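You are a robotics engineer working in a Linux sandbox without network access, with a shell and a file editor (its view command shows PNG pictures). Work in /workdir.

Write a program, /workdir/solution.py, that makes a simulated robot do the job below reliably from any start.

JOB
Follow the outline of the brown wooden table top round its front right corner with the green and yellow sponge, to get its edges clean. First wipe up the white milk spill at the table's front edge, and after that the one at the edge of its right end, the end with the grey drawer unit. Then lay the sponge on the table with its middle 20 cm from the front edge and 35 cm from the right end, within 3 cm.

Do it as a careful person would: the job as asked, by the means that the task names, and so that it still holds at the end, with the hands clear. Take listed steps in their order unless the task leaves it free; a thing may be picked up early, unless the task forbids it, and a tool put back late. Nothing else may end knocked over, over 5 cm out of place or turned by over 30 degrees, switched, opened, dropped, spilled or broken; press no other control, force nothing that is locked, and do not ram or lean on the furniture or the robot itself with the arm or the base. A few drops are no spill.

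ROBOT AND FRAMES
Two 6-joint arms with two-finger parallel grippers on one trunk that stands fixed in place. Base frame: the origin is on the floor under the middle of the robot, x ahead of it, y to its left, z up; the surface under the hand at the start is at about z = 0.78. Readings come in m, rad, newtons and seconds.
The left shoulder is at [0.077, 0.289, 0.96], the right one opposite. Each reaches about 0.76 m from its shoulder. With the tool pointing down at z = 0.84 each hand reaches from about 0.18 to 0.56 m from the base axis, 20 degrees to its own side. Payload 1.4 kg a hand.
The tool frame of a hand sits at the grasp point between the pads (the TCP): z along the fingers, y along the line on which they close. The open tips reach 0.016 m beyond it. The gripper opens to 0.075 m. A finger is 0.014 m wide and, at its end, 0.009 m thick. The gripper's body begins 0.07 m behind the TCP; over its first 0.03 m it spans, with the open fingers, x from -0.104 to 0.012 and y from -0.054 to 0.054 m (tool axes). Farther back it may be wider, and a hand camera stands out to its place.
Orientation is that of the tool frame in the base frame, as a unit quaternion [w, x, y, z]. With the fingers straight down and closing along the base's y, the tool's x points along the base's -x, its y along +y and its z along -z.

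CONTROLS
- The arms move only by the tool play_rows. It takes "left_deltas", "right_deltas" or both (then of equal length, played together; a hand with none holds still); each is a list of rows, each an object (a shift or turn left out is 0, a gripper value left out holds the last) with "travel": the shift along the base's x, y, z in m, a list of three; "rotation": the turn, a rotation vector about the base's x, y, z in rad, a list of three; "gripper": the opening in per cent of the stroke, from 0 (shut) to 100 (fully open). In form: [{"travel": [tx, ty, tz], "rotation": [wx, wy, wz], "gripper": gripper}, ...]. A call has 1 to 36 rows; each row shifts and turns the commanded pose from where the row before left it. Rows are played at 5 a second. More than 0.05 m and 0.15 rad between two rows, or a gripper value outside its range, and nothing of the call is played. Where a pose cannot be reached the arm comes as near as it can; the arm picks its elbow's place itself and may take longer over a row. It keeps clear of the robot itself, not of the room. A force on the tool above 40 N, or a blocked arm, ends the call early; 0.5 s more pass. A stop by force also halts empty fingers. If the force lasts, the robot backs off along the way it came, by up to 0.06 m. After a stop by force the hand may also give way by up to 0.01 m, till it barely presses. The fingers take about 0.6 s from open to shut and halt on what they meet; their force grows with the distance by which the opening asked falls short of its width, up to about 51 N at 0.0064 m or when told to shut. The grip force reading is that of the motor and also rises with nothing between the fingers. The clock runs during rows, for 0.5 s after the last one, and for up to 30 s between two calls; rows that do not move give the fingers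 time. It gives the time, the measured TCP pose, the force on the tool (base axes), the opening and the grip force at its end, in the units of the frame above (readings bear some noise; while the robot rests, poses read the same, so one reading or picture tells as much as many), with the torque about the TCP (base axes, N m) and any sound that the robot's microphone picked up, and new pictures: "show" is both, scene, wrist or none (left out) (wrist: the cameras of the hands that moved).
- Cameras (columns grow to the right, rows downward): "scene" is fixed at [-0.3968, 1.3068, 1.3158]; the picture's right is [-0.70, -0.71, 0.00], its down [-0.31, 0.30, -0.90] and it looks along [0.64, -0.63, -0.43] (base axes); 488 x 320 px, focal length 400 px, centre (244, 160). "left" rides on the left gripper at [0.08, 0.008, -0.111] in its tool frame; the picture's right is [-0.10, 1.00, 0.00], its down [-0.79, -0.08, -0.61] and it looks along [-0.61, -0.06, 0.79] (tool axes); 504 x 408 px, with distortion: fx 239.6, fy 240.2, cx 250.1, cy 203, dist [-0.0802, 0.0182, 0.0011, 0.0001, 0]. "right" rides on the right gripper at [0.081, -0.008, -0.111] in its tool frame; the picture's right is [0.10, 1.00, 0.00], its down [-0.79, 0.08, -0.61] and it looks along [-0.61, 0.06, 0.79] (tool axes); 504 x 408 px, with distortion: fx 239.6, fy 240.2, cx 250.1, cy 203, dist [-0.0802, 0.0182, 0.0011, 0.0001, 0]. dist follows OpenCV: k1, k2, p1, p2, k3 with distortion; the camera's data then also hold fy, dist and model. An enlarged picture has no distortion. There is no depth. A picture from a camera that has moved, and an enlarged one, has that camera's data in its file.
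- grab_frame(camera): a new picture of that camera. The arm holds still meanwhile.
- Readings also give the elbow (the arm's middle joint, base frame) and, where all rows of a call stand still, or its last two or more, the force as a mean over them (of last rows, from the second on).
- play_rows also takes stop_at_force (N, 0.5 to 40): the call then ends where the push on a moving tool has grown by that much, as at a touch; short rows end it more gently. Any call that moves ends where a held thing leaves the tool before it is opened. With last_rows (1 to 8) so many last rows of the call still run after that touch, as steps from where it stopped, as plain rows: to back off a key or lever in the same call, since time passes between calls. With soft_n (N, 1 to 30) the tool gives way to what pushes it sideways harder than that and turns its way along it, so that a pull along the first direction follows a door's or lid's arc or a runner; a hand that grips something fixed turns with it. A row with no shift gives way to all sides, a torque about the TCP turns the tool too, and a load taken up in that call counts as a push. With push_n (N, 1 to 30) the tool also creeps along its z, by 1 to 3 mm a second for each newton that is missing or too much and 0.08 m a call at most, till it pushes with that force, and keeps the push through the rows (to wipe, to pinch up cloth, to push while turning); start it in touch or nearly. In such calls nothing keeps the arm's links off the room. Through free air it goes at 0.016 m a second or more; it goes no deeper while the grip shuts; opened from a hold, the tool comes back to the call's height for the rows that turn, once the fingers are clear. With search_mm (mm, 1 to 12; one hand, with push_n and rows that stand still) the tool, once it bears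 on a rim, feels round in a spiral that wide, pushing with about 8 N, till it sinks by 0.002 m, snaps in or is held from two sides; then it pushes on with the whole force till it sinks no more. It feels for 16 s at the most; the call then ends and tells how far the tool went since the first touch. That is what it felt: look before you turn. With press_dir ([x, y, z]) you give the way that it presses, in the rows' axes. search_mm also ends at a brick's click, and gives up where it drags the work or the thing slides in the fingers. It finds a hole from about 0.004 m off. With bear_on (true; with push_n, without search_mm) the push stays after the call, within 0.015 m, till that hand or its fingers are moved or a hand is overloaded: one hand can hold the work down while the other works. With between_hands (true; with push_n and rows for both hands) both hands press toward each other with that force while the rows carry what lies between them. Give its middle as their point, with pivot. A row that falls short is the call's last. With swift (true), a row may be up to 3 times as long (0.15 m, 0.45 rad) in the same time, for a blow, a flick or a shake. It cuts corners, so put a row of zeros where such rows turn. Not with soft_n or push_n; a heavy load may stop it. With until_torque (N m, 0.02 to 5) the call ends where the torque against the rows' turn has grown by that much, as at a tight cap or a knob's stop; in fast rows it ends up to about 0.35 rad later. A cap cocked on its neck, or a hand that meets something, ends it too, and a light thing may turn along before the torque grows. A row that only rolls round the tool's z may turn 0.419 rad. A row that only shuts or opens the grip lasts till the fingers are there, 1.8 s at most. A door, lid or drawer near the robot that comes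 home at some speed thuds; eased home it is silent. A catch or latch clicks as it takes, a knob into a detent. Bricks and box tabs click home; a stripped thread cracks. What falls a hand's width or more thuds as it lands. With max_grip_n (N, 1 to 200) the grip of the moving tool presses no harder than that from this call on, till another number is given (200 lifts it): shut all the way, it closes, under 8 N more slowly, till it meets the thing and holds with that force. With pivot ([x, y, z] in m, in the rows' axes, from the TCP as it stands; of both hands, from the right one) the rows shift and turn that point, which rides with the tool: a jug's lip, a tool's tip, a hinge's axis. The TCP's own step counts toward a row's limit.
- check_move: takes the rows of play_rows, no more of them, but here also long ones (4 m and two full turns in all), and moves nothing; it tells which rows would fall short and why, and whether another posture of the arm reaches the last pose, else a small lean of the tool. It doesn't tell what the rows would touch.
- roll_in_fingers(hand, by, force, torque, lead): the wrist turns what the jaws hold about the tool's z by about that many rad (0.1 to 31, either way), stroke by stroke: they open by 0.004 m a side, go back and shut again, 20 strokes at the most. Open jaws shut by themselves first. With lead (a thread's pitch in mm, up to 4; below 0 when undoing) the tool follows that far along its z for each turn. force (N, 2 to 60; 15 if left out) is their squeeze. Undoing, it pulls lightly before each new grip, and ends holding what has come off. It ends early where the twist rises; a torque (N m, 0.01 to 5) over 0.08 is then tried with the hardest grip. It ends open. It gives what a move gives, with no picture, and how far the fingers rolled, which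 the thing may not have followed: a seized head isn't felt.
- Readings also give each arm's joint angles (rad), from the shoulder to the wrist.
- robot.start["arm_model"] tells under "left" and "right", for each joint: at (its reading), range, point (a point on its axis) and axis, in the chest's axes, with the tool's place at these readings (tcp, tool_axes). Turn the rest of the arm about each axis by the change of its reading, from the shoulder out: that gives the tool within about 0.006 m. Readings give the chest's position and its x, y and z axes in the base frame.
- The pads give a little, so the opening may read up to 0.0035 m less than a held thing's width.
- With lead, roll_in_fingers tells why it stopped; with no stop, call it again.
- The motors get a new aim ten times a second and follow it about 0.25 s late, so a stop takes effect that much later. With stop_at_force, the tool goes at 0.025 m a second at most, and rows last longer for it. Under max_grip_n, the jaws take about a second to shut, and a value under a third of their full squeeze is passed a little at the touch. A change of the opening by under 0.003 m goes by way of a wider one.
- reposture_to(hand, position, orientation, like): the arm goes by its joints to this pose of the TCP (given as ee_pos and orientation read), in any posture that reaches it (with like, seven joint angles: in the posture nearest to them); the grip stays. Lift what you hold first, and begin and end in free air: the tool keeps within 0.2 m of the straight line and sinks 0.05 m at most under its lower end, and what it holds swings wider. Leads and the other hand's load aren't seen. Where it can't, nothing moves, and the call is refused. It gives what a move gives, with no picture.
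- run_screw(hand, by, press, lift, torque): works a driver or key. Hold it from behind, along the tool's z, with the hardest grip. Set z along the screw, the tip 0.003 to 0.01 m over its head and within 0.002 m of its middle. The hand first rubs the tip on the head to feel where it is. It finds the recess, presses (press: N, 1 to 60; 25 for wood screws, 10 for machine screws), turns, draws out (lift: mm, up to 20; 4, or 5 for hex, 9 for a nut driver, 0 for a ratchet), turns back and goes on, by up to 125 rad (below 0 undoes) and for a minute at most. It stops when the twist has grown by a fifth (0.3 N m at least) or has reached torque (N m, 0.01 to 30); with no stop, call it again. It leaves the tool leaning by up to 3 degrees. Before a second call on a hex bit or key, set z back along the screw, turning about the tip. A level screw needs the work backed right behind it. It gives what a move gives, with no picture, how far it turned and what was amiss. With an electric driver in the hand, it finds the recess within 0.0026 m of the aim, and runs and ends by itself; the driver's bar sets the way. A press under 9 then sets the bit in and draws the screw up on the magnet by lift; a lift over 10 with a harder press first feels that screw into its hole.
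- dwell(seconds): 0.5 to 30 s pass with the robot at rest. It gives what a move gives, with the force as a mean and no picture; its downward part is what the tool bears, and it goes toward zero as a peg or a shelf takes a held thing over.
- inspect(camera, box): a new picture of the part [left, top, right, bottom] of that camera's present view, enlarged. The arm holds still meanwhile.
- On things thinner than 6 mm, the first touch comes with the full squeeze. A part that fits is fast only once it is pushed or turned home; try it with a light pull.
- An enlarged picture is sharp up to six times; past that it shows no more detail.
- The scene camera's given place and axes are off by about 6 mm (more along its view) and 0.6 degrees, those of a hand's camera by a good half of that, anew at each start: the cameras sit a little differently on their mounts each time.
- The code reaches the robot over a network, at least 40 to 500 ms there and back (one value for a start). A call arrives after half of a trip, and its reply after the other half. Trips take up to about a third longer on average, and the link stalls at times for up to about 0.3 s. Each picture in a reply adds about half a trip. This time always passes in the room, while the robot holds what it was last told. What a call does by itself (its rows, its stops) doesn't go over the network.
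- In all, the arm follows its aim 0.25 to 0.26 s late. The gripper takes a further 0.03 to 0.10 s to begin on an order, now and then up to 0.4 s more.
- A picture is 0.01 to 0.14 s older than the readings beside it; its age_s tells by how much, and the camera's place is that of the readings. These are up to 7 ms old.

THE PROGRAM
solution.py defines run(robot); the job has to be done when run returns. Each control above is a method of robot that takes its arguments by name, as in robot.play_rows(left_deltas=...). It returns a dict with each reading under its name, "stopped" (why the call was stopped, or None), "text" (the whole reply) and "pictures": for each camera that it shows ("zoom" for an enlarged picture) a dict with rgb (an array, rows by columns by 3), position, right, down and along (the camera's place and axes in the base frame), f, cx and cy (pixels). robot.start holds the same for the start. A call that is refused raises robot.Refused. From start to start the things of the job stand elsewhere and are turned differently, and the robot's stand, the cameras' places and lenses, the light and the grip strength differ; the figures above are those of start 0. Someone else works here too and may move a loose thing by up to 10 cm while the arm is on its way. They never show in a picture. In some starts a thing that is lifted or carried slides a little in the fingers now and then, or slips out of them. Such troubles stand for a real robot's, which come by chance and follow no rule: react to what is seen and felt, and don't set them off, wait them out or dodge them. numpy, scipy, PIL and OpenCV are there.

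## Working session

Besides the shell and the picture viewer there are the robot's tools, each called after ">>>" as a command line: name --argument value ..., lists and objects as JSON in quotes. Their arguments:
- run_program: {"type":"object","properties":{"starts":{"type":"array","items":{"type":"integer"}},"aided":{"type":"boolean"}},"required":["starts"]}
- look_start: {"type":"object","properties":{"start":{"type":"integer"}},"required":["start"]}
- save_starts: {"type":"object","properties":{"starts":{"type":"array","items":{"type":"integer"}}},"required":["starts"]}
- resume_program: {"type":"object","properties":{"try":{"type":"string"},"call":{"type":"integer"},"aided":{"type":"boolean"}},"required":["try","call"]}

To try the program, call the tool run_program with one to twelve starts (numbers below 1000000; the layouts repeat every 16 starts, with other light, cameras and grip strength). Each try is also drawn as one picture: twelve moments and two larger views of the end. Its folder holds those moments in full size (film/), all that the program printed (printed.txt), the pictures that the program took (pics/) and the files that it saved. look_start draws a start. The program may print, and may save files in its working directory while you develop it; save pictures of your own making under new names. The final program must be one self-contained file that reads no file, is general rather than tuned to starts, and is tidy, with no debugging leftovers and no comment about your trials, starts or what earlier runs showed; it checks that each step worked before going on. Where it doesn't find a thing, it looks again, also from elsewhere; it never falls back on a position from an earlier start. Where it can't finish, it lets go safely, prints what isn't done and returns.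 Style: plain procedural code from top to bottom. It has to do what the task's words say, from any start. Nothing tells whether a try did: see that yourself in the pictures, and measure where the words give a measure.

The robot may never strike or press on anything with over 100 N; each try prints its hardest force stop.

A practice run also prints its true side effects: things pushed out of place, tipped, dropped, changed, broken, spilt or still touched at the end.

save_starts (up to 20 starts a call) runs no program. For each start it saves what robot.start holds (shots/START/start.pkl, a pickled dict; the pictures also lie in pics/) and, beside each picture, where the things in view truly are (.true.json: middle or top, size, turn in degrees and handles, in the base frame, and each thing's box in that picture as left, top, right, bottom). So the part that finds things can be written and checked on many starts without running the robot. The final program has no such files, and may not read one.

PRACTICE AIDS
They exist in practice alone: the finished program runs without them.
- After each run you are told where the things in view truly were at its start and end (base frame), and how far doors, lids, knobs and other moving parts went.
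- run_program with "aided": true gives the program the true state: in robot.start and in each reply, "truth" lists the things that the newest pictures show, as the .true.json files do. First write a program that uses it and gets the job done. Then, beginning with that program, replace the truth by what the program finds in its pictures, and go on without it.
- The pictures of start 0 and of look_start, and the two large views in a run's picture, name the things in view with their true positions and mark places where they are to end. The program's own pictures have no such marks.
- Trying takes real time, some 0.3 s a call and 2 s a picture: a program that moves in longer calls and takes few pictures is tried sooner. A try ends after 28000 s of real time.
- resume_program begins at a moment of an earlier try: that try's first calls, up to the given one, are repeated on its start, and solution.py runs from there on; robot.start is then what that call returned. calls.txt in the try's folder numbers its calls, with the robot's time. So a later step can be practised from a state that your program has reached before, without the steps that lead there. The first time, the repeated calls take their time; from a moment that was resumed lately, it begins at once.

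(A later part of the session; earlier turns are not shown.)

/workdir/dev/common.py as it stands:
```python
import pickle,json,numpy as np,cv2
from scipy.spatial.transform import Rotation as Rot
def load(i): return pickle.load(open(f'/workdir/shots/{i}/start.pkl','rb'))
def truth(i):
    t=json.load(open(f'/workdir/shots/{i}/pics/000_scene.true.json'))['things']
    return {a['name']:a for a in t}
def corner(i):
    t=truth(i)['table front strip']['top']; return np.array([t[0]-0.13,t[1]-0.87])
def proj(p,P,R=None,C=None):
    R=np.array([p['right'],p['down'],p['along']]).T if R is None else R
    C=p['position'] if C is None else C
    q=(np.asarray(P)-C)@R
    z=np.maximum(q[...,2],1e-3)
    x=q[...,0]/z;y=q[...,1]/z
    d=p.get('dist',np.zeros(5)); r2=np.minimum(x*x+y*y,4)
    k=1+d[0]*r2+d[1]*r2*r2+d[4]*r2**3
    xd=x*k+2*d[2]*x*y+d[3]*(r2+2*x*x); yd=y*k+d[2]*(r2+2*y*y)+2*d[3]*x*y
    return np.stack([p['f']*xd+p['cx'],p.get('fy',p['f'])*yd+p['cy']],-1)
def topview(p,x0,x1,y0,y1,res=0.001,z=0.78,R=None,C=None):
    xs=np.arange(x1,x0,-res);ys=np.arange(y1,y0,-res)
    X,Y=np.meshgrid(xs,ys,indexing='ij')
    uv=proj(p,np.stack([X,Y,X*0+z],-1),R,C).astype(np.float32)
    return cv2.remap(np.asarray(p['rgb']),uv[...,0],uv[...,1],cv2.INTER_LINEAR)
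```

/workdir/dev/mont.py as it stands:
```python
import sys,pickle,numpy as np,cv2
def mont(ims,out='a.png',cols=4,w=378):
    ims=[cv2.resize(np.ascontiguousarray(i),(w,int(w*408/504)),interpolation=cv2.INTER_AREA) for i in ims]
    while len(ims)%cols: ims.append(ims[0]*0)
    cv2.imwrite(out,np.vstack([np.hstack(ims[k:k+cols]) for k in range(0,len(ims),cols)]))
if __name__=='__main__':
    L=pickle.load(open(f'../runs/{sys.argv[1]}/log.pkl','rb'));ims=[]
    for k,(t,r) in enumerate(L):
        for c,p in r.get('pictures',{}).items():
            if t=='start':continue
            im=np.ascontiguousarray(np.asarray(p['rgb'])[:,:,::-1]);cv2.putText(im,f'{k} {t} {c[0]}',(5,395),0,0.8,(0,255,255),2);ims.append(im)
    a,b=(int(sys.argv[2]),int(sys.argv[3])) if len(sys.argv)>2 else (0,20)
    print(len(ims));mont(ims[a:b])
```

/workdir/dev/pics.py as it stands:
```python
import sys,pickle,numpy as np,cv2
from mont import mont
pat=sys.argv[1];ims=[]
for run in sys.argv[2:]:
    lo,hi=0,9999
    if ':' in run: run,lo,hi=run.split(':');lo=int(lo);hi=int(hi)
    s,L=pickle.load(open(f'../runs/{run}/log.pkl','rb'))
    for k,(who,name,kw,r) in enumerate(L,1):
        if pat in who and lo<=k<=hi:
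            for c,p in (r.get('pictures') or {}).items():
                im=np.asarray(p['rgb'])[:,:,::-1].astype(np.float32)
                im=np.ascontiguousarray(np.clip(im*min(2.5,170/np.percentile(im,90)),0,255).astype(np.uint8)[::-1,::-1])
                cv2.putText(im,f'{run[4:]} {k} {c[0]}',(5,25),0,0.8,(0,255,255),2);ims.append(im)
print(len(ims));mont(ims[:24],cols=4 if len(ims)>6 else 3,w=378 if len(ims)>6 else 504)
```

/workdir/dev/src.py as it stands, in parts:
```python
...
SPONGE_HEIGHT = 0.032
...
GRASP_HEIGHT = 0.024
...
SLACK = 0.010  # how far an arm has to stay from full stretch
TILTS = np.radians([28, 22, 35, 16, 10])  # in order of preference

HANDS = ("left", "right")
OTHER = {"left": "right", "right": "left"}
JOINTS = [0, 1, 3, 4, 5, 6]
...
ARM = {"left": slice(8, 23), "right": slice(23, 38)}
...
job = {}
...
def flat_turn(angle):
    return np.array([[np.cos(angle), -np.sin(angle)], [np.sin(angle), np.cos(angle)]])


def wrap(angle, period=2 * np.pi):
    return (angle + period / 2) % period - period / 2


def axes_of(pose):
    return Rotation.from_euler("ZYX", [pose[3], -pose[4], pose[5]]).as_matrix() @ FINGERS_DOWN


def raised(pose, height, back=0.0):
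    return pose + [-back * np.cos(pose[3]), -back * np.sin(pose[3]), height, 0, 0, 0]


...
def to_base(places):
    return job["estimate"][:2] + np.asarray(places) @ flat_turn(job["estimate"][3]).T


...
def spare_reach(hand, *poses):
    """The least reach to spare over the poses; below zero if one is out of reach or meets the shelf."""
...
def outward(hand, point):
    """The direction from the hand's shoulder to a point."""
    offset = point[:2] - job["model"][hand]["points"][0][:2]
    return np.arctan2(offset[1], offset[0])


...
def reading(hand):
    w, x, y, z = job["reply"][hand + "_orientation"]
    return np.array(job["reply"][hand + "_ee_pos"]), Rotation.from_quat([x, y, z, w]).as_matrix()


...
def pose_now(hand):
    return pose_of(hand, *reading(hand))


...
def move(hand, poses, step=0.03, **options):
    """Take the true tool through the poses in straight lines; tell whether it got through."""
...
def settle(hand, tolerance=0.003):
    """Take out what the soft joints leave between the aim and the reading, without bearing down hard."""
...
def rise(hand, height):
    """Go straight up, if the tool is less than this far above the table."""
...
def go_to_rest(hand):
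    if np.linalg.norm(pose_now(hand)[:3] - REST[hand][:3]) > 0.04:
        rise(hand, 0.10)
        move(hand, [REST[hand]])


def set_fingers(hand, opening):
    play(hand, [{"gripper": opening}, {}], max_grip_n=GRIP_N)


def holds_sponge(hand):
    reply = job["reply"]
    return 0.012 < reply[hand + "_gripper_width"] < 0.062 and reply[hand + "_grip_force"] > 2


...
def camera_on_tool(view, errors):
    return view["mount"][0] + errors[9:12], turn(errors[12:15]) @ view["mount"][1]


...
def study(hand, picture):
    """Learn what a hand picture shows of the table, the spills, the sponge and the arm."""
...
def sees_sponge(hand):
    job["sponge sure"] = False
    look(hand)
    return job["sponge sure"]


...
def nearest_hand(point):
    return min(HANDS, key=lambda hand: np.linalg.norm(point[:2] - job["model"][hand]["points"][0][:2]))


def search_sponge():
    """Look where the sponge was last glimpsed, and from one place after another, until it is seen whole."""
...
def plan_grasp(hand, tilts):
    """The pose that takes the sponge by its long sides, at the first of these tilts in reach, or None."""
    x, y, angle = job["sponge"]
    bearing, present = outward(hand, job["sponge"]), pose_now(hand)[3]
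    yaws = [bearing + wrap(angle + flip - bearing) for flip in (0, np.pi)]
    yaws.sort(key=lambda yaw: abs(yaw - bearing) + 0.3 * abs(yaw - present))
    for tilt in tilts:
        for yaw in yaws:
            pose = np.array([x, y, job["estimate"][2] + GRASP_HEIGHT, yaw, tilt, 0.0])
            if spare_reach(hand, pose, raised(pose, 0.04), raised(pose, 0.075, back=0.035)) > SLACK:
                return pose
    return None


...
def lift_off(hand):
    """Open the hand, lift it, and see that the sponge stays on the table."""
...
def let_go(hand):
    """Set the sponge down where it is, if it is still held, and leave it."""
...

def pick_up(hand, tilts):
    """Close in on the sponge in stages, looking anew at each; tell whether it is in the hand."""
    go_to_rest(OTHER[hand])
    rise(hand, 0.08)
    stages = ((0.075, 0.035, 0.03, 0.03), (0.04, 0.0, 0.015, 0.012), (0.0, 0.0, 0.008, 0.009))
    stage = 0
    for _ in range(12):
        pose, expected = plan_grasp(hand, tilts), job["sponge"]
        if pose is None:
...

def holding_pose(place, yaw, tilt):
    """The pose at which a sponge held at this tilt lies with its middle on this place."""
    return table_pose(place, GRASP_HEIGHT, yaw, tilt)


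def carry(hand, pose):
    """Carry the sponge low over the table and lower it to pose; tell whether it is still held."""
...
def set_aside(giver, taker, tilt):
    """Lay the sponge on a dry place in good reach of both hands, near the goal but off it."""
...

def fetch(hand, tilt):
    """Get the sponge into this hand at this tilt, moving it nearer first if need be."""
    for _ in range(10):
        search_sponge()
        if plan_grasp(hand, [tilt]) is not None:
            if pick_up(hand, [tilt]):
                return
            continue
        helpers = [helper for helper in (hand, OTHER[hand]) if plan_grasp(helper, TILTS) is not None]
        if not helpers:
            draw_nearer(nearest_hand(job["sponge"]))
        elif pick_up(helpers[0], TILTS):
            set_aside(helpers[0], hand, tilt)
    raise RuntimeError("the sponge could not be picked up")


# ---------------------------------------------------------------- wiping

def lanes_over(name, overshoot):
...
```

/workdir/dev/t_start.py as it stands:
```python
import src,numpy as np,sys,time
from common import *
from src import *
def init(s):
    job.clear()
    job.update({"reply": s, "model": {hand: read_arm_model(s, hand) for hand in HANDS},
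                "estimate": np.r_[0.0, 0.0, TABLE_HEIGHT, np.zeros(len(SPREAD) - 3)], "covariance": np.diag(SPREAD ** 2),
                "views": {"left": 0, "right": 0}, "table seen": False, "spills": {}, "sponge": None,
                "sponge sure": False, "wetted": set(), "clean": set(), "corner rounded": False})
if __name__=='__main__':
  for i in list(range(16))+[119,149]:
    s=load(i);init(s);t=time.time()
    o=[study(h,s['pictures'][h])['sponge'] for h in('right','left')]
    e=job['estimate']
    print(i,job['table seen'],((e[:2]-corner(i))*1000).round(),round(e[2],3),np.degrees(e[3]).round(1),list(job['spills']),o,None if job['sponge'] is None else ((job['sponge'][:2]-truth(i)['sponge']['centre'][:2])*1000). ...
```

View /workdir/dev/a.png

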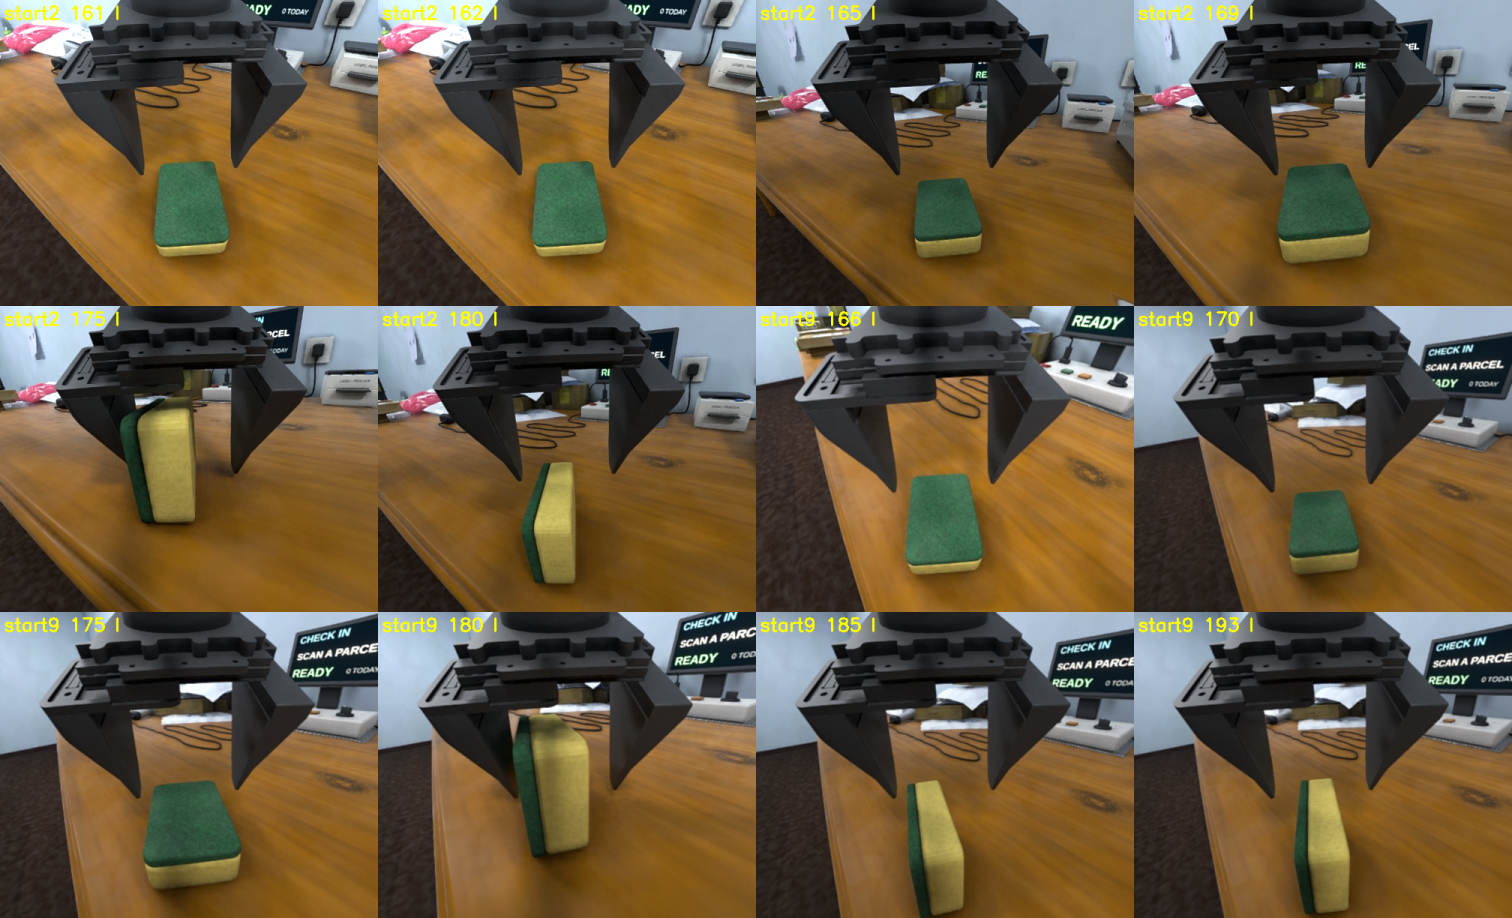

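```bash
cd /workdir/dev; cat > lat.py <<'E'
import src,sys,glob,pickle,numpy as np
from src import *
from t_start import init
from multiprocessing import Pool
def one(d):
    s,L=pickle.load(open(d+'/log.pkl','rb'));init(s);job['aim']={}
    for h in('right','left'):study(h,s['pictures'][h])
    out=[];cur=[]
    for k,(who,name,kw,r) in enumerate(L,1):
        if name!='grab_frame':
            job['reply']=r
            if 'scrub' in who: job['wetted']={'front','end'}
            continue
        if not who.endswith('look'): continue
        h=kw['camera'];job['sponge sure']=False;v=study(h,r['pictures'][h])
        if who.endswith('pick_up>sees_sponge>look'):
            p=pose_now(h);z=p[2]-job['estimate'][2]
            if job['sponge sure']:
                sp=job['sponge'];place,mount=camera_on_tool(v,job['estimate'][ARM[h]])
                ax=v['camera'][1]@mount.T;pos=v['camera'][0]-ax@place
                n=np.array([-np.sin(sp[2]),np.cos(sp[2])]);n*=np.sign(n@ax[:2,1])
                def lat(pos,ax): return (((pos+ax@[0,0,0.016])[:2]-sp[:2])@n)*1000
                cur.append((k,z,lat(pos,ax),lat(p[:3],axes_of(p)),np.degrees(np.arcsin(ax[2,1])),np.degrees(wrap(np.arctan2(-ax[0,1],ax[1,1])-sp[2],np.pi))))
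            else: cur.append((k,z,np.nan,np.nan,np.nan,np.nan))
            if z<0.035:
                out.append((d.split('/')[-1],h[0],np.degrees(p[4]),p[3]-outward(h,p),cur[-2:]));cur=[]
    return out
if __name__=='__main__':
    ds=sum([glob.glob(f'../runs/{a}_*') for a in sys.argv[1:]],[])
    with Pool() as p: R=sum(p.map(one,ds),[])
    pickle.dump(R,open('lat.pkl','wb'))
    for d,h,t,y,c in sorted(R,key=lambda r:r[3]):
        if abs(y)>0.45 or not abs(c[-1][2])<3: print(d,h,'%.0f %.1f'%(t,y),' | '.join('%d z%.3f seen %.1f model %.1f roll %.1f yaw %.1f'%e for e in c))
    A=np.array([(y,c[-1][2],c[-1][3]) for d,h,t,y,c in R]);print(len(A),np.nanstd(A[np.abs(A[:,0])<0.45,1]),np.nanstd(A[np.abs(A[:,0])>0.45,1]))
E
time python lat.py 018 013 014
```

```text
018_start6 l 10 -1.4 78 z0.062 seen -0.1 model 0.1 roll -0.3 yaw 0.2 | 84 z0.021 seen -2.1 model -1.8 roll -0.4 yaw -0.2
018_start2 l 10 -1.3 142 z0.063 seen -1.8 model -1.5 roll -0.6 yaw -0.7 | 148 z0.021 seen -3.5 model -3.5 roll -0.7 yaw -0.0
014_start13 l 10 -1.3 28 z0.062 seen -1.1 model -0.8 roll -0.4 yaw 0.4 | 31 z0.024 seen 0.6 model 1.0 roll 0.1 yaw 0.6
018_start1 l 28 -1.3 26 z0.064 seen 0.6 model -0.1 roll 0.3 yaw 0.4 | 29 z0.024 seen 1.5 model 0.1 roll 0.2 yaw 0.5
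014_start12 l 10 -1.2 25 z0.063 seen -2.1 model -1.3 roll -0.3 yaw 0.7 | 29 z0.023 seen -1.2 model -0.7 roll -0.3 yaw 0.2
014_start1 l 10 -1.2 27 z0.062 seen -0.3 model -0.4 roll -0.5 yaw 0.5 | 31 z0.023 seen -0.0 model -1.4 roll 0.2 yaw 0.3
018_start1 l 28 -1.0 98 z0.063 seen 1.9 model 2.4 roll -0.1 yaw -0.1 | 101 z0.024 seen 1.5 model 0.3 roll 0.1 yaw 0.4
018_start6 l 28 -0.9 256 z0.062 seen -1.3 model -0.5 roll -0.3 yaw -0.2 | 260 z0.022 seen -2.1 model -1.5 roll -0.4 yaw 0.3
018_start14 l 28 -0.9 189 z0.063 seen 1.5 model 1.2 roll 0.0 yaw 0.8 | 192 z0.023 seen 2.3 model 0.7 roll 0.4 yaw 0.3
013_start0 r 15 -0.9 49 z0.063 seen 0.3 model 1.4 roll -0.3 yaw -0.2 | 55 z0.021 seen -2.2 model -1.1 roll -0.5 yaw 0.2
018_start14 l 10 -0.7 163 z0.063 seen -2.6 model -1.4 roll -0.5 yaw -0.1 | 169 z0.023 seen -1.1 model -1.0 roll 0.0 yaw 0.2
014_start13 r 28 -0.7 52 z0.064 seen -0.0 model 0.2 roll -0.2 yaw -0.1 | 56 z0.023 seen 0.2 model 0.7 roll 0.2 yaw 0.5
018_start1 l 10 -0.6 220 z0.064 seen 0.1 model 1.0 roll -0.6 yaw 0.0 | 224 z0.024 seen -0.2 model 0.6 roll -0.1 yaw 0.4
018_start7 l 28 -0.6 26 z0.065 seen 0.0 model 0.4 roll -0.3 yaw 0.3 | 30 z0.023 seen -1.5 model -0.8 roll 0.1 yaw 0.0
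013_start8 r 28 -0.6 52 z0.062 seen 2.2 model 1.2 roll -0.1 yaw 0.5 | 56 z0.022 seen 1.2 model 0.5 roll -0.0 yaw 0.3
014_start7 l 9 -0.6 25 z0.064 seen -0.4 model 0.5 roll 0.1 yaw 0.1 | 31 z0.022 seen -3.5 model -2.6 roll -0.3 yaw 0.5
018_start7 l 10 -0.6 220 z0.063 seen -0.5 model 0.3 roll -0.1 yaw 0.2 | 223 z0.024 seen -1.5 model -0.6 roll 0.1 yaw 0.1
013_start3 r 28 -0.6 54 z0.062 seen 2.4 model 1.4 roll -0.1 yaw 0.1 | 58 z0.022 seen 1.7 model 1.1 roll 0.0 yaw 0.8
014_start1 r 16 -0.6 51 z0.063 seen -0.4 model -0.2 roll -0.5 yaw 0.2 | 55 z0.022 seen -2.5 model -2.1 roll -0.3 yaw -0.3
014_start6 l 22 -0.6 28 z0.063 seen -0.8 model -0.3 roll -0.1 yaw 0.7 | 33 z0.022 seen -1.3 model -1.5 roll -0.0 yaw -0.6
018_start6 l 28 -0.6 29 z0.062 seen 1.0 model 1.0 roll 0.1 yaw 0.7 | 33 z0.024 seen 0.8 model 0.8 roll 0.1 yaw 0.4
018_start2 l 28 -0.5 26 z0.064 seen 1.2 model 1.1 roll 0.2 yaw 0.5 | 30 z0.022 seen -1.2 model -1.8 roll 0.4 yaw -0.1
014_start2 l 10 -0.5 25 z0.064 seen -0.5 model 0.2 roll -0.1 yaw 0.1 | 31 z0.024 seen -1.2 model -1.6 roll 0.2 yaw -0.2
013_start3 l 15 -0.5 28 z0.063 seen 0.7 model 1.2 roll 0.1 yaw 0.4 | 32 z0.022 seen 0.2 model 0.7 roll -0.1 yaw -0.1
018_start7 l 10 -0.5 146 z0.065 seen 0.2 model 0.8 roll -0.2 yaw 0.4 | 150 z0.024 seen -0.2 model 0.5 roll 0.2 yaw 0.4
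018_start14 l 28 -0.5 117 z0.064 seen 2.2 model 2.3 roll 0.2 yaw 0.4 | 120 z0.025 seen -1.4 model -0.5 roll 0.3 yaw 0.1
014_start10 l 10 0.5 50 z0.064 seen -1.5 model -0.7 roll 0.3 yaw 0.1 | 54 z0.022 seen -0.4 model 0.6 roll 0.2 yaw -0.5
018_start9 l 10 0.5 74 z0.064 seen 1.6 model 1.4 roll 0.0 yaw 0.7 | 78 z0.023 seen 0.3 model 0.4 roll -0.1 yaw -0.2
018_start7 l 28 0.5 99 z0.064 seen -1.5 model -1.4 roll 0.1 yaw -0.3 | 103 z0.023 seen 0.2 model 0.7 roll 0.1 yaw 0.0
013_start0 l 15 0.5 25 z0.062 seen -1.4 model -1.3 roll -0.2 yaw -0.1 | 29 z0.022 seen -0.3 model 0.1 roll -0.0 yaw 0.0
013_start8 l 22 0.6 154 z0.062 seen -2.3 model -1.6 roll -0.2 yaw -0.5 | 160 z0.020 seen 0.4 model 0.6 roll 0.0 yaw -0.1
014_start4 l 10 0.6 25 z0.063 seen 1.1 model 1.0 roll -0.1 yaw 0.3 | 29 z0.022 seen 1.2 model 1.5 roll 0.0 yaw 0.2
018_start7 l 10 0.6 74 z0.065 seen 1.5 model 0.9 roll 0.0 yaw 0.7 | 78 z0.023 seen 0.4 model 0.7 roll -0.2 yaw 0.5
018_start7 l 28 0.6 244 z0.062 seen -0.4 model -0.1 roll -0.1 yaw -0.1 | 248 z0.024 seen -2.0 model -1.5 roll -0.1 yaw -0.1
018_start1 l 10 0.7 73 z0.065 seen 1.1 model 1.5 roll 0.3 yaw 0.9 | 77 z0.024 seen -0.9 model -0.3 roll 0.1 yaw 0.1
013_start0 l 15 0.7 149 z0.060 seen 1.0 model 0.9 roll 0.8 yaw -0.0 | 155 z0.019 seen 2.5 model 2.6 roll 0.4 yaw -0.0
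018_start1 l 28 0.8 245 z0.064 seen -3.3 model -2.9 roll -0.1 yaw -0.5 | 251 z0.024 seen -0.8 model 0.1 roll -0.1 yaw -0.2
018_start2 l 27 0.8 169 z0.064 seen -3.3 model -3.1 roll -0.0 yaw 0.0 | 175 z0.019 seen nan model nan roll nan yaw nan
018_start9 l 28 0.8 100 z0.063 seen 0.1 model -0.0 roll 0.4 yaw -0.1 | 104 z0.024 seen -1.0 model -0.6 roll -0.0 yaw 0.2
018_start1 l 28 0.8 173 z0.065 seen -3.8 model -3.5 roll -0.5 yaw -0.5 | 177 z0.023 seen -1.0 model -0.0 roll -0.3 yaw -0.2
018_start6 l 28 0.9 103 z0.064 seen -2.3 model -2.7 roll -0.3 yaw -0.3 | 107 z0.023 seen 0.0 model 0.8 roll -0.1 yaw 0.1
018_start7 l 28 1.0 171 z0.065 seen -3.0 model -2.8 roll -0.3 yaw -0.1 | 175 z0.023 seen -0.3 model 0.4 roll 0.0 yaw 0.2
013_start3 l 22 1.0 154 z0.062 seen -0.1 model -0.0 roll 0.5 yaw -0.1 | 158 z0.020 seen 1.0 model 1.6 roll 0.3 yaw 0.4
014_start15 l 10 1.0 154 z0.064 seen -1.9 model -2.5 roll -0.1 yaw -0.7 | 158 z0.022 seen 0.6 model 0.7 roll 0.1 yaw 0.3
014_start13 l 10 1.0 153 z0.064 seen -1.4 model -1.6 roll 0.3 yaw -0.4 | 159 z0.021 seen 0.9 model 1.1 roll 0.1 yaw -0.1
014_start12 l 10 1.1 153 z0.062 seen -0.3 model -0.8 roll 0.4 yaw -0.6 | 158 z0.022 seen 2.5 model 2.6 roll 0.1 yaw -0.0
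014_start11 l 10 1.2 151 z0.065 seen -1.3 model -1.9 roll 0.4 yaw -0.1 | 157 z0.024 seen 0.5 model 0.5 roll 0.3 yaw 0.2
014_start7 l 10 1.2 154 z0.063 seen -1.0 model -1.6 roll 0.4 yaw 0.0 | 160 z0.020 seen 3.7 model 3.6 roll 0.6 yaw -0.0
018_start2 l 28 1.2 97 z0.062 seen -0.3 model -0.4 roll 0.1 yaw -0.0 | 100 z0.024 seen -1.7 model -1.5 roll -0.4 yaw 0.4
018_start9 l 28 1.3 175 z0.063 seen -1.3 model -2.0 roll 0.6 yaw -0.2 | 180 z0.022 seen nan model nan roll nan yaw nan
018_start6 l 10 1.3 154 z0.065 seen 0.1 model -0.6 roll -0.2 yaw -0.5 | 160 z0.023 seen 0.3 model 0.6 roll 0.1 yaw -0.0
018_start14 l 10 1.3 309 z0.065 seen 2.9 model 1.9 roll 0.3 yaw 0.1 | 315 z0.023 seen 2.4 model 2.8 roll 0.1 yaw -0.2
018_start2 l 10 1.3 72 z0.065 seen 0.4 model 0.3 roll -0.1 yaw 0.7 | 78 z0.020 seen 3.4 model 3.9 roll 0.6 yaw -0.0
013_start8 l 15 1.5 28 z0.060 seen 2.9 model 2.8 roll 0.1 yaw -0.2 | 31 z0.023 seen -1.1 model -1.0 roll -0.3 yaw -0.0
100 1.0007253743638318 1.5959525424669756
real	1m22.491s
user	2m33.299s
sys	0m1.734s
```

```bash
cd /workdir/dev; grep -n "draw_nearer" ../runs/018_start6/trace.txt | cut -c1-150 | sed 's/, /,/g' | head -40; python pics.py "draw_nearer" 018_start6 018_start2
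```

```text
39:48 63.4 harness>draw_nearer>move l 14 err [3,1,5] p [0.5331,0.2366,0.8806] F [5.6,-0.7,-0.8] w 0.0753 0.0 
40:49 64.2 harness>draw_nearer>settle l 1 err [0,1,0] p [0.5299,0.2369,0.8764] F [5.3,0.6,-0.4] w 0.0753 0.0 
42:52 66.9 harness>draw_nearer>move l 2 err [4,1,12] p [0.5316,0.2283,0.8587] F [2.6,0.1,2.2] w 0.0753 0.1 
43:53 67.7 harness>draw_nearer>settle l 1 err [-2,1,-3] p [0.5259,0.2284,0.8436] F [-6.8,1.7,1.4] w 0.0753 0.1 
44:54 68.5 harness>draw_nearer>settle l 1 err [-2,-1,-2] p [0.5258,0.2272,0.8441] F [-2.0,0.5,-0.1] w 0.0753 0.1 
46:57 74.9 harness>draw_nearer>set_fingers l 2 err [-2,-1,-2] p [0.5258,0.2269,0.844] F [0.6,0.4,0.8] w 0.012 0.2 
47:58 76.8 harness>draw_nearer>move l 4 err [2,-1,6] p [0.5296,0.2264,0.8225] F [-2.7,0.6,3.2] w 0.0112 0.1 
48:59 77.6 harness>draw_nearer>settle l 1 err [3,-1,4] p [0.53,0.2266,0.8202] F [-2.7,0.4,4.0] w 0.0112 0.1 
49:60 78.5 harness>draw_nearer>settle l 1 err [2,0,2] p [0.5298,0.2274,0.8186] F [-4.0,-0.4,3.6] w 0.0112 0.0 
50:61 79.3 harness>draw_nearer>settle l 1 err [2,-1,2] p [0.5298,0.2269,0.818] F [-5.2,0.9,5.4] w 0.0112 0.1 
51:62 81.6 harness>draw_nearer>move l 8 err [-2,-1,-14] p [0.4659,0.2362,0.8027] F [1.8,-0.2,-1.1] w 0.0112 0.0 
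52:63 82.7 harness>draw_nearer>rise>move l 2 err [-12,2,-21] p [0.4536,0.2384,0.8184] F [-4.4,0.4,-1.0] w 0.0112 0.1 
53:64 83.5 harness>draw_nearer>rise>settle l 1 err [-1,0,-2] p [0.4647,0.2359,0.8372] F [-3.9,0.1,-2.3] w 0.0112 0.0 
54:65 84.9 harness>draw_nearer>lift_off>set_fingers l 2 err [0,0,-1] p [0.4658,0.2359,0.8381] F [-0.3,-0.1,-2.2] w 0.0748 0.0 
55:66 86.0 harness>draw_nearer>lift_off>rise>move l 2 err [1,0,0] p [0.4671,0.2358,0.8638] F [0.1,0.2,-3.5] w 0.0748 0.0 
99:122 158.6 harness>draw_nearer>move l 13 err [4,1,5] p [0.5463,0.2374,0.8807] F [9.8,-1.3,-0.7] w 0.0751 0.0 
100:123 159.4 harness>draw_nearer>settle l 1 err [0,1,1] p [0.5425,0.2373,0.8772] F [7.4,0.5,0.1] w 0.0751 0.1 
102:126 162.0 harness>draw_nearer>move l 2 err [3,0,14] p [0.5416,0.239,0.8594] F [0.0,-0.3,2.8] w 0.0751 0.1 
103:127 162.8 harness>draw_nearer>settle l 1 err [-1,-1,-4] p [0.5377,0.2381,0.8423] F [-2.0,1.3,1.5] w 0.0751 0.0 
104:128 163.8 harness>draw_nearer>settle l 1 err [-2,1,-3] p [0.5375,0.2398,0.8425] F [4.8,-0.9,0.0] w 0.0751 0.2 
105:129 164.7 harness>draw_nearer>settle l 1 err [-1,0,-3] p [0.5379,0.2391,0.8426] F [-0.5,0.2,0.2] w 0.0751 0.0 
107:132 171.0 harness>draw_nearer>set_fingers l 2 err [-1,0,-3] p [0.538,0.239,0.8427] F [0.5,0.7,0.4] w 0.0121 0.0 
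108:133 172.9 harness>draw_nearer>move l 4 err [4,0,7] p [0.5435,0.2387,0.8228] F [-0.2,-0.9,1.7] w 0.0113 0.1 
109:134 173.7 harness>draw_nearer>settle l 1 err [4,-1,6] p [0.5437,0.238,0.8215] F [0.5,0.3,4.0] w 0.0113 0.0 
110:135 174.6 harness>draw_nearer>settle l 1 err [4,-1,4] p [0.5436,0.2377,0.8197] F [0.4,0.1,4.0] w 0.0113 0.1 
111:136 175.4 harness>draw_nearer>settle l 1 err [4,-1,3] p [0.5431,0.2378,0.8189] F [0.0,0.8,2.8] w 0.0113 0.0 
112:137 177.8 harness>draw_nearer>move l 8 err [7,-1,-6] p [0.4872,0.2449,0.8089] F [5.2,-0.9,1.6] w 0.0113 0.1 
113:138 178.8 harness>draw_nearer>rise>move l 2 err [-17,2,-25] p [0.4704,0.2468,0.8137] F [-0.4,0.6,-3.1] w 0.0114 0.1 
114:139 179.6 harness>draw_nearer>rise>settle l 1 err [0,0,0] p [0.4873,0.2446,0.838] F [-1.7,0.4,-3.4] w 0.0114 0.1 
115:140 181.1 harness>draw_nearer>lift_off>set_fingers l 2 err [0,-1,0] p [0.4874,0.2444,0.8381] F [-0.7,-0.2,-1.5] w 0.0751 0.1 
116:141 182.1 harness>draw_nearer>lift_off>rise>move l 2 err [2,0,1] p [0.4888,0.2443,0.8644] F [0.0,0.0,-2.0] w 0.0751 0.1 
165:202 254.7 harness>draw_nearer>move l 4 err [3,0,4] p [0.5391,0.2373,0.8797] F [3.2,0.5,-1.0] w 0.075 0.0 
166:203 255.7 harness>draw_nearer>settle l 1 err [0,0,0] p [0.5361,0.2366,0.8754] F [6.1,0.0,0.1] w 0.075 0.0 
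168:206 258.3 harness>draw_nearer>move l 2 err [4,-2,13] p [0.5379,0.2339,0.8584] F [-1.0,0.9,2.6] w 0.075 0.0 
169:207 259.1 harness>draw_nearer>settle l 1 err [-1,0,-2] p [0.5333,0.2354,0.8438] F [-2.4,0.2,2.5] w 0.075 0.0 
171:210 265.7 harness>draw_nearer>set_fingers l 2 err [-2,0,-3] p [0.5327,0.2357,0.8425] F [0.9,-0.6,1.2] w 0.0122 0.2 
172:211 267.6 harness>draw_nearer>move l 4 err [2,0,5] p [0.5364,0.2359,0.8202] F [-3.6,0.4,3.8] w 0.0114 0.0 
173:212 268.5 harness>draw_nearer>settle l 1 err [3,0,3] p [0.5368,0.2352,0.8185] F [-6.1,1.0,4.6] w 0.0114 0.0 
174:213 269.3 harness>draw_nearer>settle l 1 err [3,-1,2] p [0.537,0.2349,0.8176] F [-3.5,-0.1,6.1] w 0.0114 0.1 
175:214 270.2 harness>draw_nearer>settle l 1 err [2,1,1] p [0.5366,0.2362,0.8169] F [-7.7,0.5,5.3] w 0.0114 0.0 
18
```

View /workdir/dev/a.png

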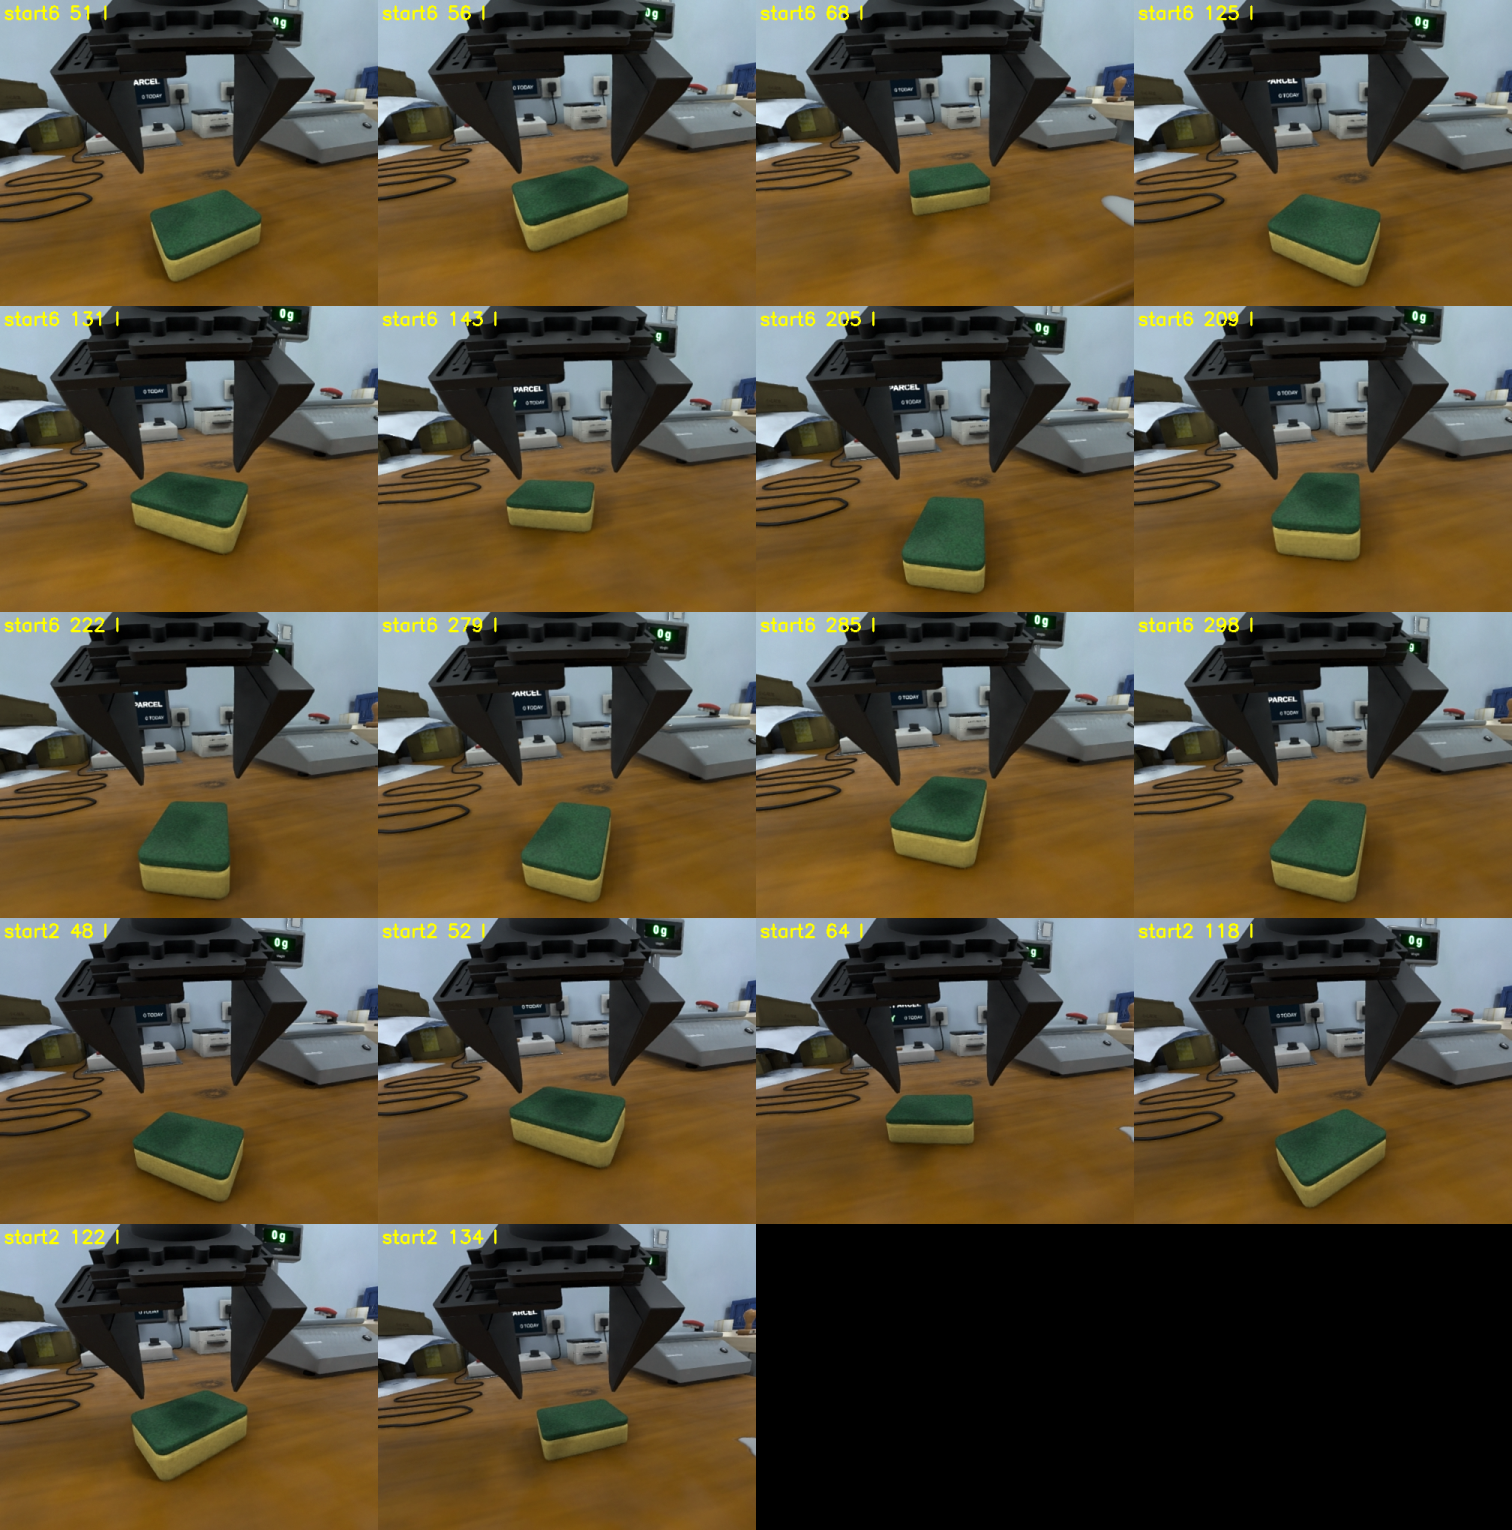

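```bash
cd /workdir/dev; python - <<'E'
s=open('src.py').read()
def rep(a,b,n=1):
    global s
    assert s.count(a)==n,(s.count(a),a)
    s=s.replace(a,b)
rep('''TILTS = np.radians([28, 22, 35, 16, 10])  # in order of preference
''','''TILTS = np.radians([28, 22, 35, 16, 10])  # in order of preference
# The stages of coming down on the sponge: the height still to go, and how far aside the hand may be there.
DESCENT = ((0.075, 0.03), (0.055, 0.015), (0.040, 0.008), (0.028, 0.0035), (0.014, 0.005), (0.0, 0.008))
''')
rep('spare_reach(hand, pose, raised(pose, 0.04), raised(pose, 0.075, back=0.035))','spare_reach(hand, pose, raised(pose, 0.075))')
a=s.index('def pick_up(hand, tilts):'); b=s.index('def holding_pose(')
s=s[:a]+'''def come_down(hand, pose, stages):
    """Lower the hand towards a pose at the sponge, steering by a picture at each stage.

    Each step starts from where the hand has got to, and none leads back up, so the joints' friction
    keeps its direction. Give the pose as steered, or None if the hand is not over the sponge.
    """
    go_to_rest(OTHER[hand])
    rise(hand, 0.08)
    for height, tolerance in stages:
        expected = job["sponge"]
        if not (move(hand, [raised(pose, height)], step=max(0.008, height / 2.5)) and sees_sponge(hand)):
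            return None
        x, y, angle = job["sponge"] - expected
        pose = pose + [x, y, 0, wrap(angle, np.pi), 0, 0]
        miss = pose_now(hand) - pose
        along, aside = np.abs(miss[:2] @ flat_turn(pose[3]))
        if aside > tolerance or along > tolerance + 0.01 or abs(wrap(miss[3])) > 0.1 + 3 * height:
            return None
        job["aim"][hand] = reading(hand)
    return pose


def pick_up(hand, pose):
    """Take the sponge at this pose; tell whether it is in the hand."""
    if come_down(hand, pose, DESCENT) is not None:
        set_fingers(hand, 0)
        job["tilt"], job["sponge sure"] = pose[4], False
    if not holds_sponge(hand):
        lift_off(hand)
    return holds_sponge(hand)


def draw_nearer(hand):
    """Set the fingertips on a sponge that is too far to grasp, just beyond its middle, and draw it nearer."""
    top = np.r_[job["sponge"][:2], job["estimate"][2] + SPONGE_HEIGHT, outward(hand, job["sponge"]), max(TILTS), 0]
    pose = raised(top, 0.005, back=-0.005)
    if spare_reach(hand, pose, raised(pose, 0.075)) < 0:
        raise RuntimeError("the sponge lies out of reach")
    pose = come_down(hand, pose, DESCENT[:3])
    if pose is not None:
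        set_fingers(hand, 25)
        if move(hand, [pose], step=0.008):
            settle(hand)
            move(hand, [raised(pose, 0.0, back=0.06)], step=0.008)
        rise(hand, 0.07)
    lift_off(hand)


'''+s[b:]
a=s.index('def fetch(hand, tilt):'); b=s.index('# ---------------------------------------------------------------- wiping')
s=s[:a]+'''def fetch(hand, tilt):
    """Get the sponge into this hand at this tilt, moving it nearer first if need be."""
    for _ in range(14):
        search_sponge()
        for picker, tilts in ((hand, [tilt]), (hand, TILTS), (OTHER[hand], TILTS)):
            pose = plan_grasp(picker, tilts)
            if pose is not None:
                break
        if pose is None:
            draw_nearer(nearest_hand(job["sponge"]))
        elif pick_up(picker, pose):
            if picker == hand and job["tilt"] == tilt:
                return
            set_aside(picker, hand, tilt)
    raise RuntimeError("the sponge could not be picked up")


'''+s[b:]
open('src.py','w').write(s)
E
cat > hook.py <<'E'

def tr(hand):
    r=job['robot'].grab_frame(camera=hand)
    t=[a for a in r['truth'] if a['name']=='sponge']
    if not t: return np.full(4,np.nan)
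    return np.r_[t[0]['centre'],t[0]['top_z']]
def harness():
    global look
    rng=np.random.default_rng(int(abs(job['estimate'][:2].sum())*1e7))
    hand='left';out=open('stats.txt','w')
    look0=look
    log=[]
    def lk(h):
        v=look0(h);p=pose_now(h);sp=job['sponge']
        if job['sponge sure']:
            place,mount=camera_on_tool(v,job['estimate'][ARM[h]])
            ax=v['camera'][1]@mount.T;pos=v['camera'][0]-ax@place
            n=np.array([-np.sin(sp[2]),np.cos(sp[2])]);n*=np.sign(n@ax[:2,1])
            log.append('%.0f:%.1f'%((p[2]-job['estimate'][2]-GRASP_HEIGHT)*1000,(((pos+ax@[0,0,0.016])[:2]-sp[:2])@n)*1000))
        else: log.append('unsure')
        return v
    look=lk
    for k in range(12):
        search_sponge()
        pose=plan_grasp(hand,TILTS);log.clear()
        ok=pick_up(hand,pose)
        print('pick',int(ok),round(np.degrees(pose[4])),'%.1f'%(pose[3]-outward(hand,pose)),*log,job['reply']['left_gripper_width'],file=out,flush=True)
        if not ok: continue
        place=(0.15,0.50) if k%4==0 else (0.10,0.48)
        for n in range(20):
            yaw=outward(hand,to_base(place))+rng.choice([-1,1])*rng.uniform(0.7,1.5)
            if spare_reach(hand,holding_pose(place,yaw,job['tilt']))>0.01: break
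        else: yaw=0
        ok=carry(hand,holding_pose(place,yaw,job['tilt']))
        log.clear();let_go(hand)
        if len(log)>1: print('  HANG',*log,file=out)
        if k%4==0:
            b=tr(hand);search_sponge();log.clear();draw_nearer(hand);d=tr(hand)
            print('   drag %.1f'%(yaw-outward(hand,b)),((d-b)[:2]*1000).round().tolist(),d[3],file=out,flush=True)
wipe_spills=harness
lay_sponge=lambda:None
E
cat src.py wrap.py hook.py > ../solution.py; python -c "import src"; awk 'length>120' src.py
```

```text
(no output)
```

>>> run_program --starts '[1,6,9,2,8,12]' --aided true

```text
start 1: the program ran to its end; ended at 560 s after 515 calls; force stops 0; side effects: sponge was laid on the spill, not wiped over it; picture: runs/019_start1/film.png
truly, at the start (base frame, m): sponge middle [0.439, 0.214, 0.796]; table front strip top [0.457, 0.6, 0.78], turned -90.0 degrees; parcel scale tare button middle [0.626, -0.2, 0.844], slid to -0.0 (shut 0.0, open 0.002)
truly, at the end (base frame, m): sponge middle [0.432, 0.22, 0.796]; table front strip top [0.457, 0.6, 0.78], turned -90.0 degrees
truly, parts that move: parcel scale tare button slides from 0 (shut) to 2 (open) mm: -0 at the start, -0 to -0 on the way, -0 at the end
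not done: wiping up the spill at the front; wiping up the spill at the end; following the outline round the corner; laying the sponge in its place

start 6: the program ran to its end; ended at 570 s after 498 calls; force stops 0; side effects: sponge was laid on the spill, not wiped over it; picture: runs/019_start6/film.png
truly, at the start (base frame, m): sponge middle [0.56, 0.115, 0.796]; table front strip top [0.507, 0.6, 0.78], turned -90.0 degrees; parcel scale tare button middle [0.676, -0.2, 0.844], slid to -0.0 (shut 0.0, open 0.002)
truly, at the end (base frame, m): sponge middle [0.476, 0.208, 0.796]; table front strip top [0.507, 0.6, 0.78], turned -90.0 degrees
truly, parts that move: parcel scale tare button slides from 0 (shut) to 2 (open) mm: -0 at the start, -0 to -0 on the way, -0 at the end
not done: wiping up the spill at the front; wiping up the spill at the end; following the outline round the corner; laying the sponge in its place

start 9: the program ran to its end; ended at 501 s after 472 calls; force stops 0; side effects: sponge was laid on the spill, not wiped over it; picture: runs/019_start9/film.png
truly, at the start (base frame, m): sponge middle [0.513, 0.282, 0.796]; table front strip top [0.457, 0.6, 0.78], turned -90.0 degrees
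truly, at the end (base frame, m): sponge middle [0.42, 0.219, 0.796]; table front strip top [0.457, 0.6, 0.78], turned -90.0 degrees
truly, parts that move: parcel scale tare button slides from 0 (shut) to 2 (open) mm: -0 at the start, -0 to -0 on the way, -0 at the end; undo key slides from 0 (shut) to 3 (open) mm: -0 at the start, -0 to -0 on the way, -0 at the end; print key slides from 0 (shut) to 3 (open) mm: -0 at the start, -0 to -0 on the way, -0 at the end; mode dial turns from -40 (shut) to 40 (open) degrees: -40 at the start, -40 to -40 on the way, -40 at the end; terminal power switch turns from -12 (shut) to 12 (open) degrees: 12 at the start, 12 to 12 on the way, 12 at the end
not done: wiping up the spill at the front; wiping up the spill at the end; following the outline round the corner; laying the sponge in its place

start 2: the program ran to its end; ended at 626 s after 495 calls; force stops 0; side effects: sponge was laid on the spill, not wiped over it; picture: runs/019_start2/film.png
truly, at the start (base frame, m): sponge middle [0.523, 0.257, 0.796]; table front strip top [0.507, 0.6, 0.78], turned -90.0 degrees
truly, at the end (base frame, m): sponge middle [0.465, 0.227, 0.796]; table front strip top [0.507, 0.6, 0.78], turned -90.0 degrees
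truly, parts that move: parcel scale tare button slides from 0 (shut) to 2 (open) mm: -0 at the start, -0 to -0 on the way, -0 at the end; undo key slides from 0 (shut) to 3 (open) mm: -0 at the start, -0 to -0 on the way, -0 at the end
not done: wiping up the spill at the front; wiping up the spill at the end; following the outline round the corner; laying the sponge in its place

start 8: the program ran to its end; ended at 637 s after 490 calls; force stops 0; side effects: sponge was laid on the spill, not wiped over it; picture: runs/019_start8/film.png
truly, at the start (base frame, m): sponge middle [0.528, 0.312, 0.796]; table front strip top [0.507, 0.65, 0.78], turned -90.0 degrees; parcel scale tare button middle [0.676, -0.15, 0.844], slid to -0.0 (shut 0.0, open 0.002)
truly, at the end (base frame, m): sponge middle [0.48, 0.261, 0.796]; table front strip top [0.507, 0.65, 0.78], turned -90.0 degrees
truly, parts that move: parcel scale tare button slides from 0 (shut) to 2 (open) mm: -0 at the start, -0 to -0 on the way, -0 at the end
not done: wiping up the spill at the front; wiping up the spill at the end; following the outline round the corner; laying the sponge in its place

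start 12: the program ran to its end; ended at 561 s after 467 calls; force stops 0; side effects: sponge was laid on the spill, not wiped over it; picture: runs/019_start12/film.png
truly, at the start (base frame, m): sponge middle [0.439, 0.175, 0.796]; table front strip top [0.407, 0.6, 0.78], turned -90.0 degrees; parcel scale tare button middle [0.576, -0.2, 0.844], slid to -0.0 (shut 0.0, open 0.002)
truly, at the end (base frame, m): sponge middle [0.371, 0.225, 0.796]; table front strip top [0.407, 0.6, 0.78], turned -90.0 degrees; rubber stamp middle [0.66, -0.41, 0.909], turned -80.0 degrees; ink pad middle [0.68, -0.55, 0.878], turned -90.0 degrees
truly, parts that move: parcel scale tare button slides from 0 (shut) to 2 (open) mm: -0 at the start, -0 to -0 on the way, -0 at the end
not done: wiping up the spill at the front; wiping up the spill at the end; following the outline round the corner; laying the sponge in its place
```

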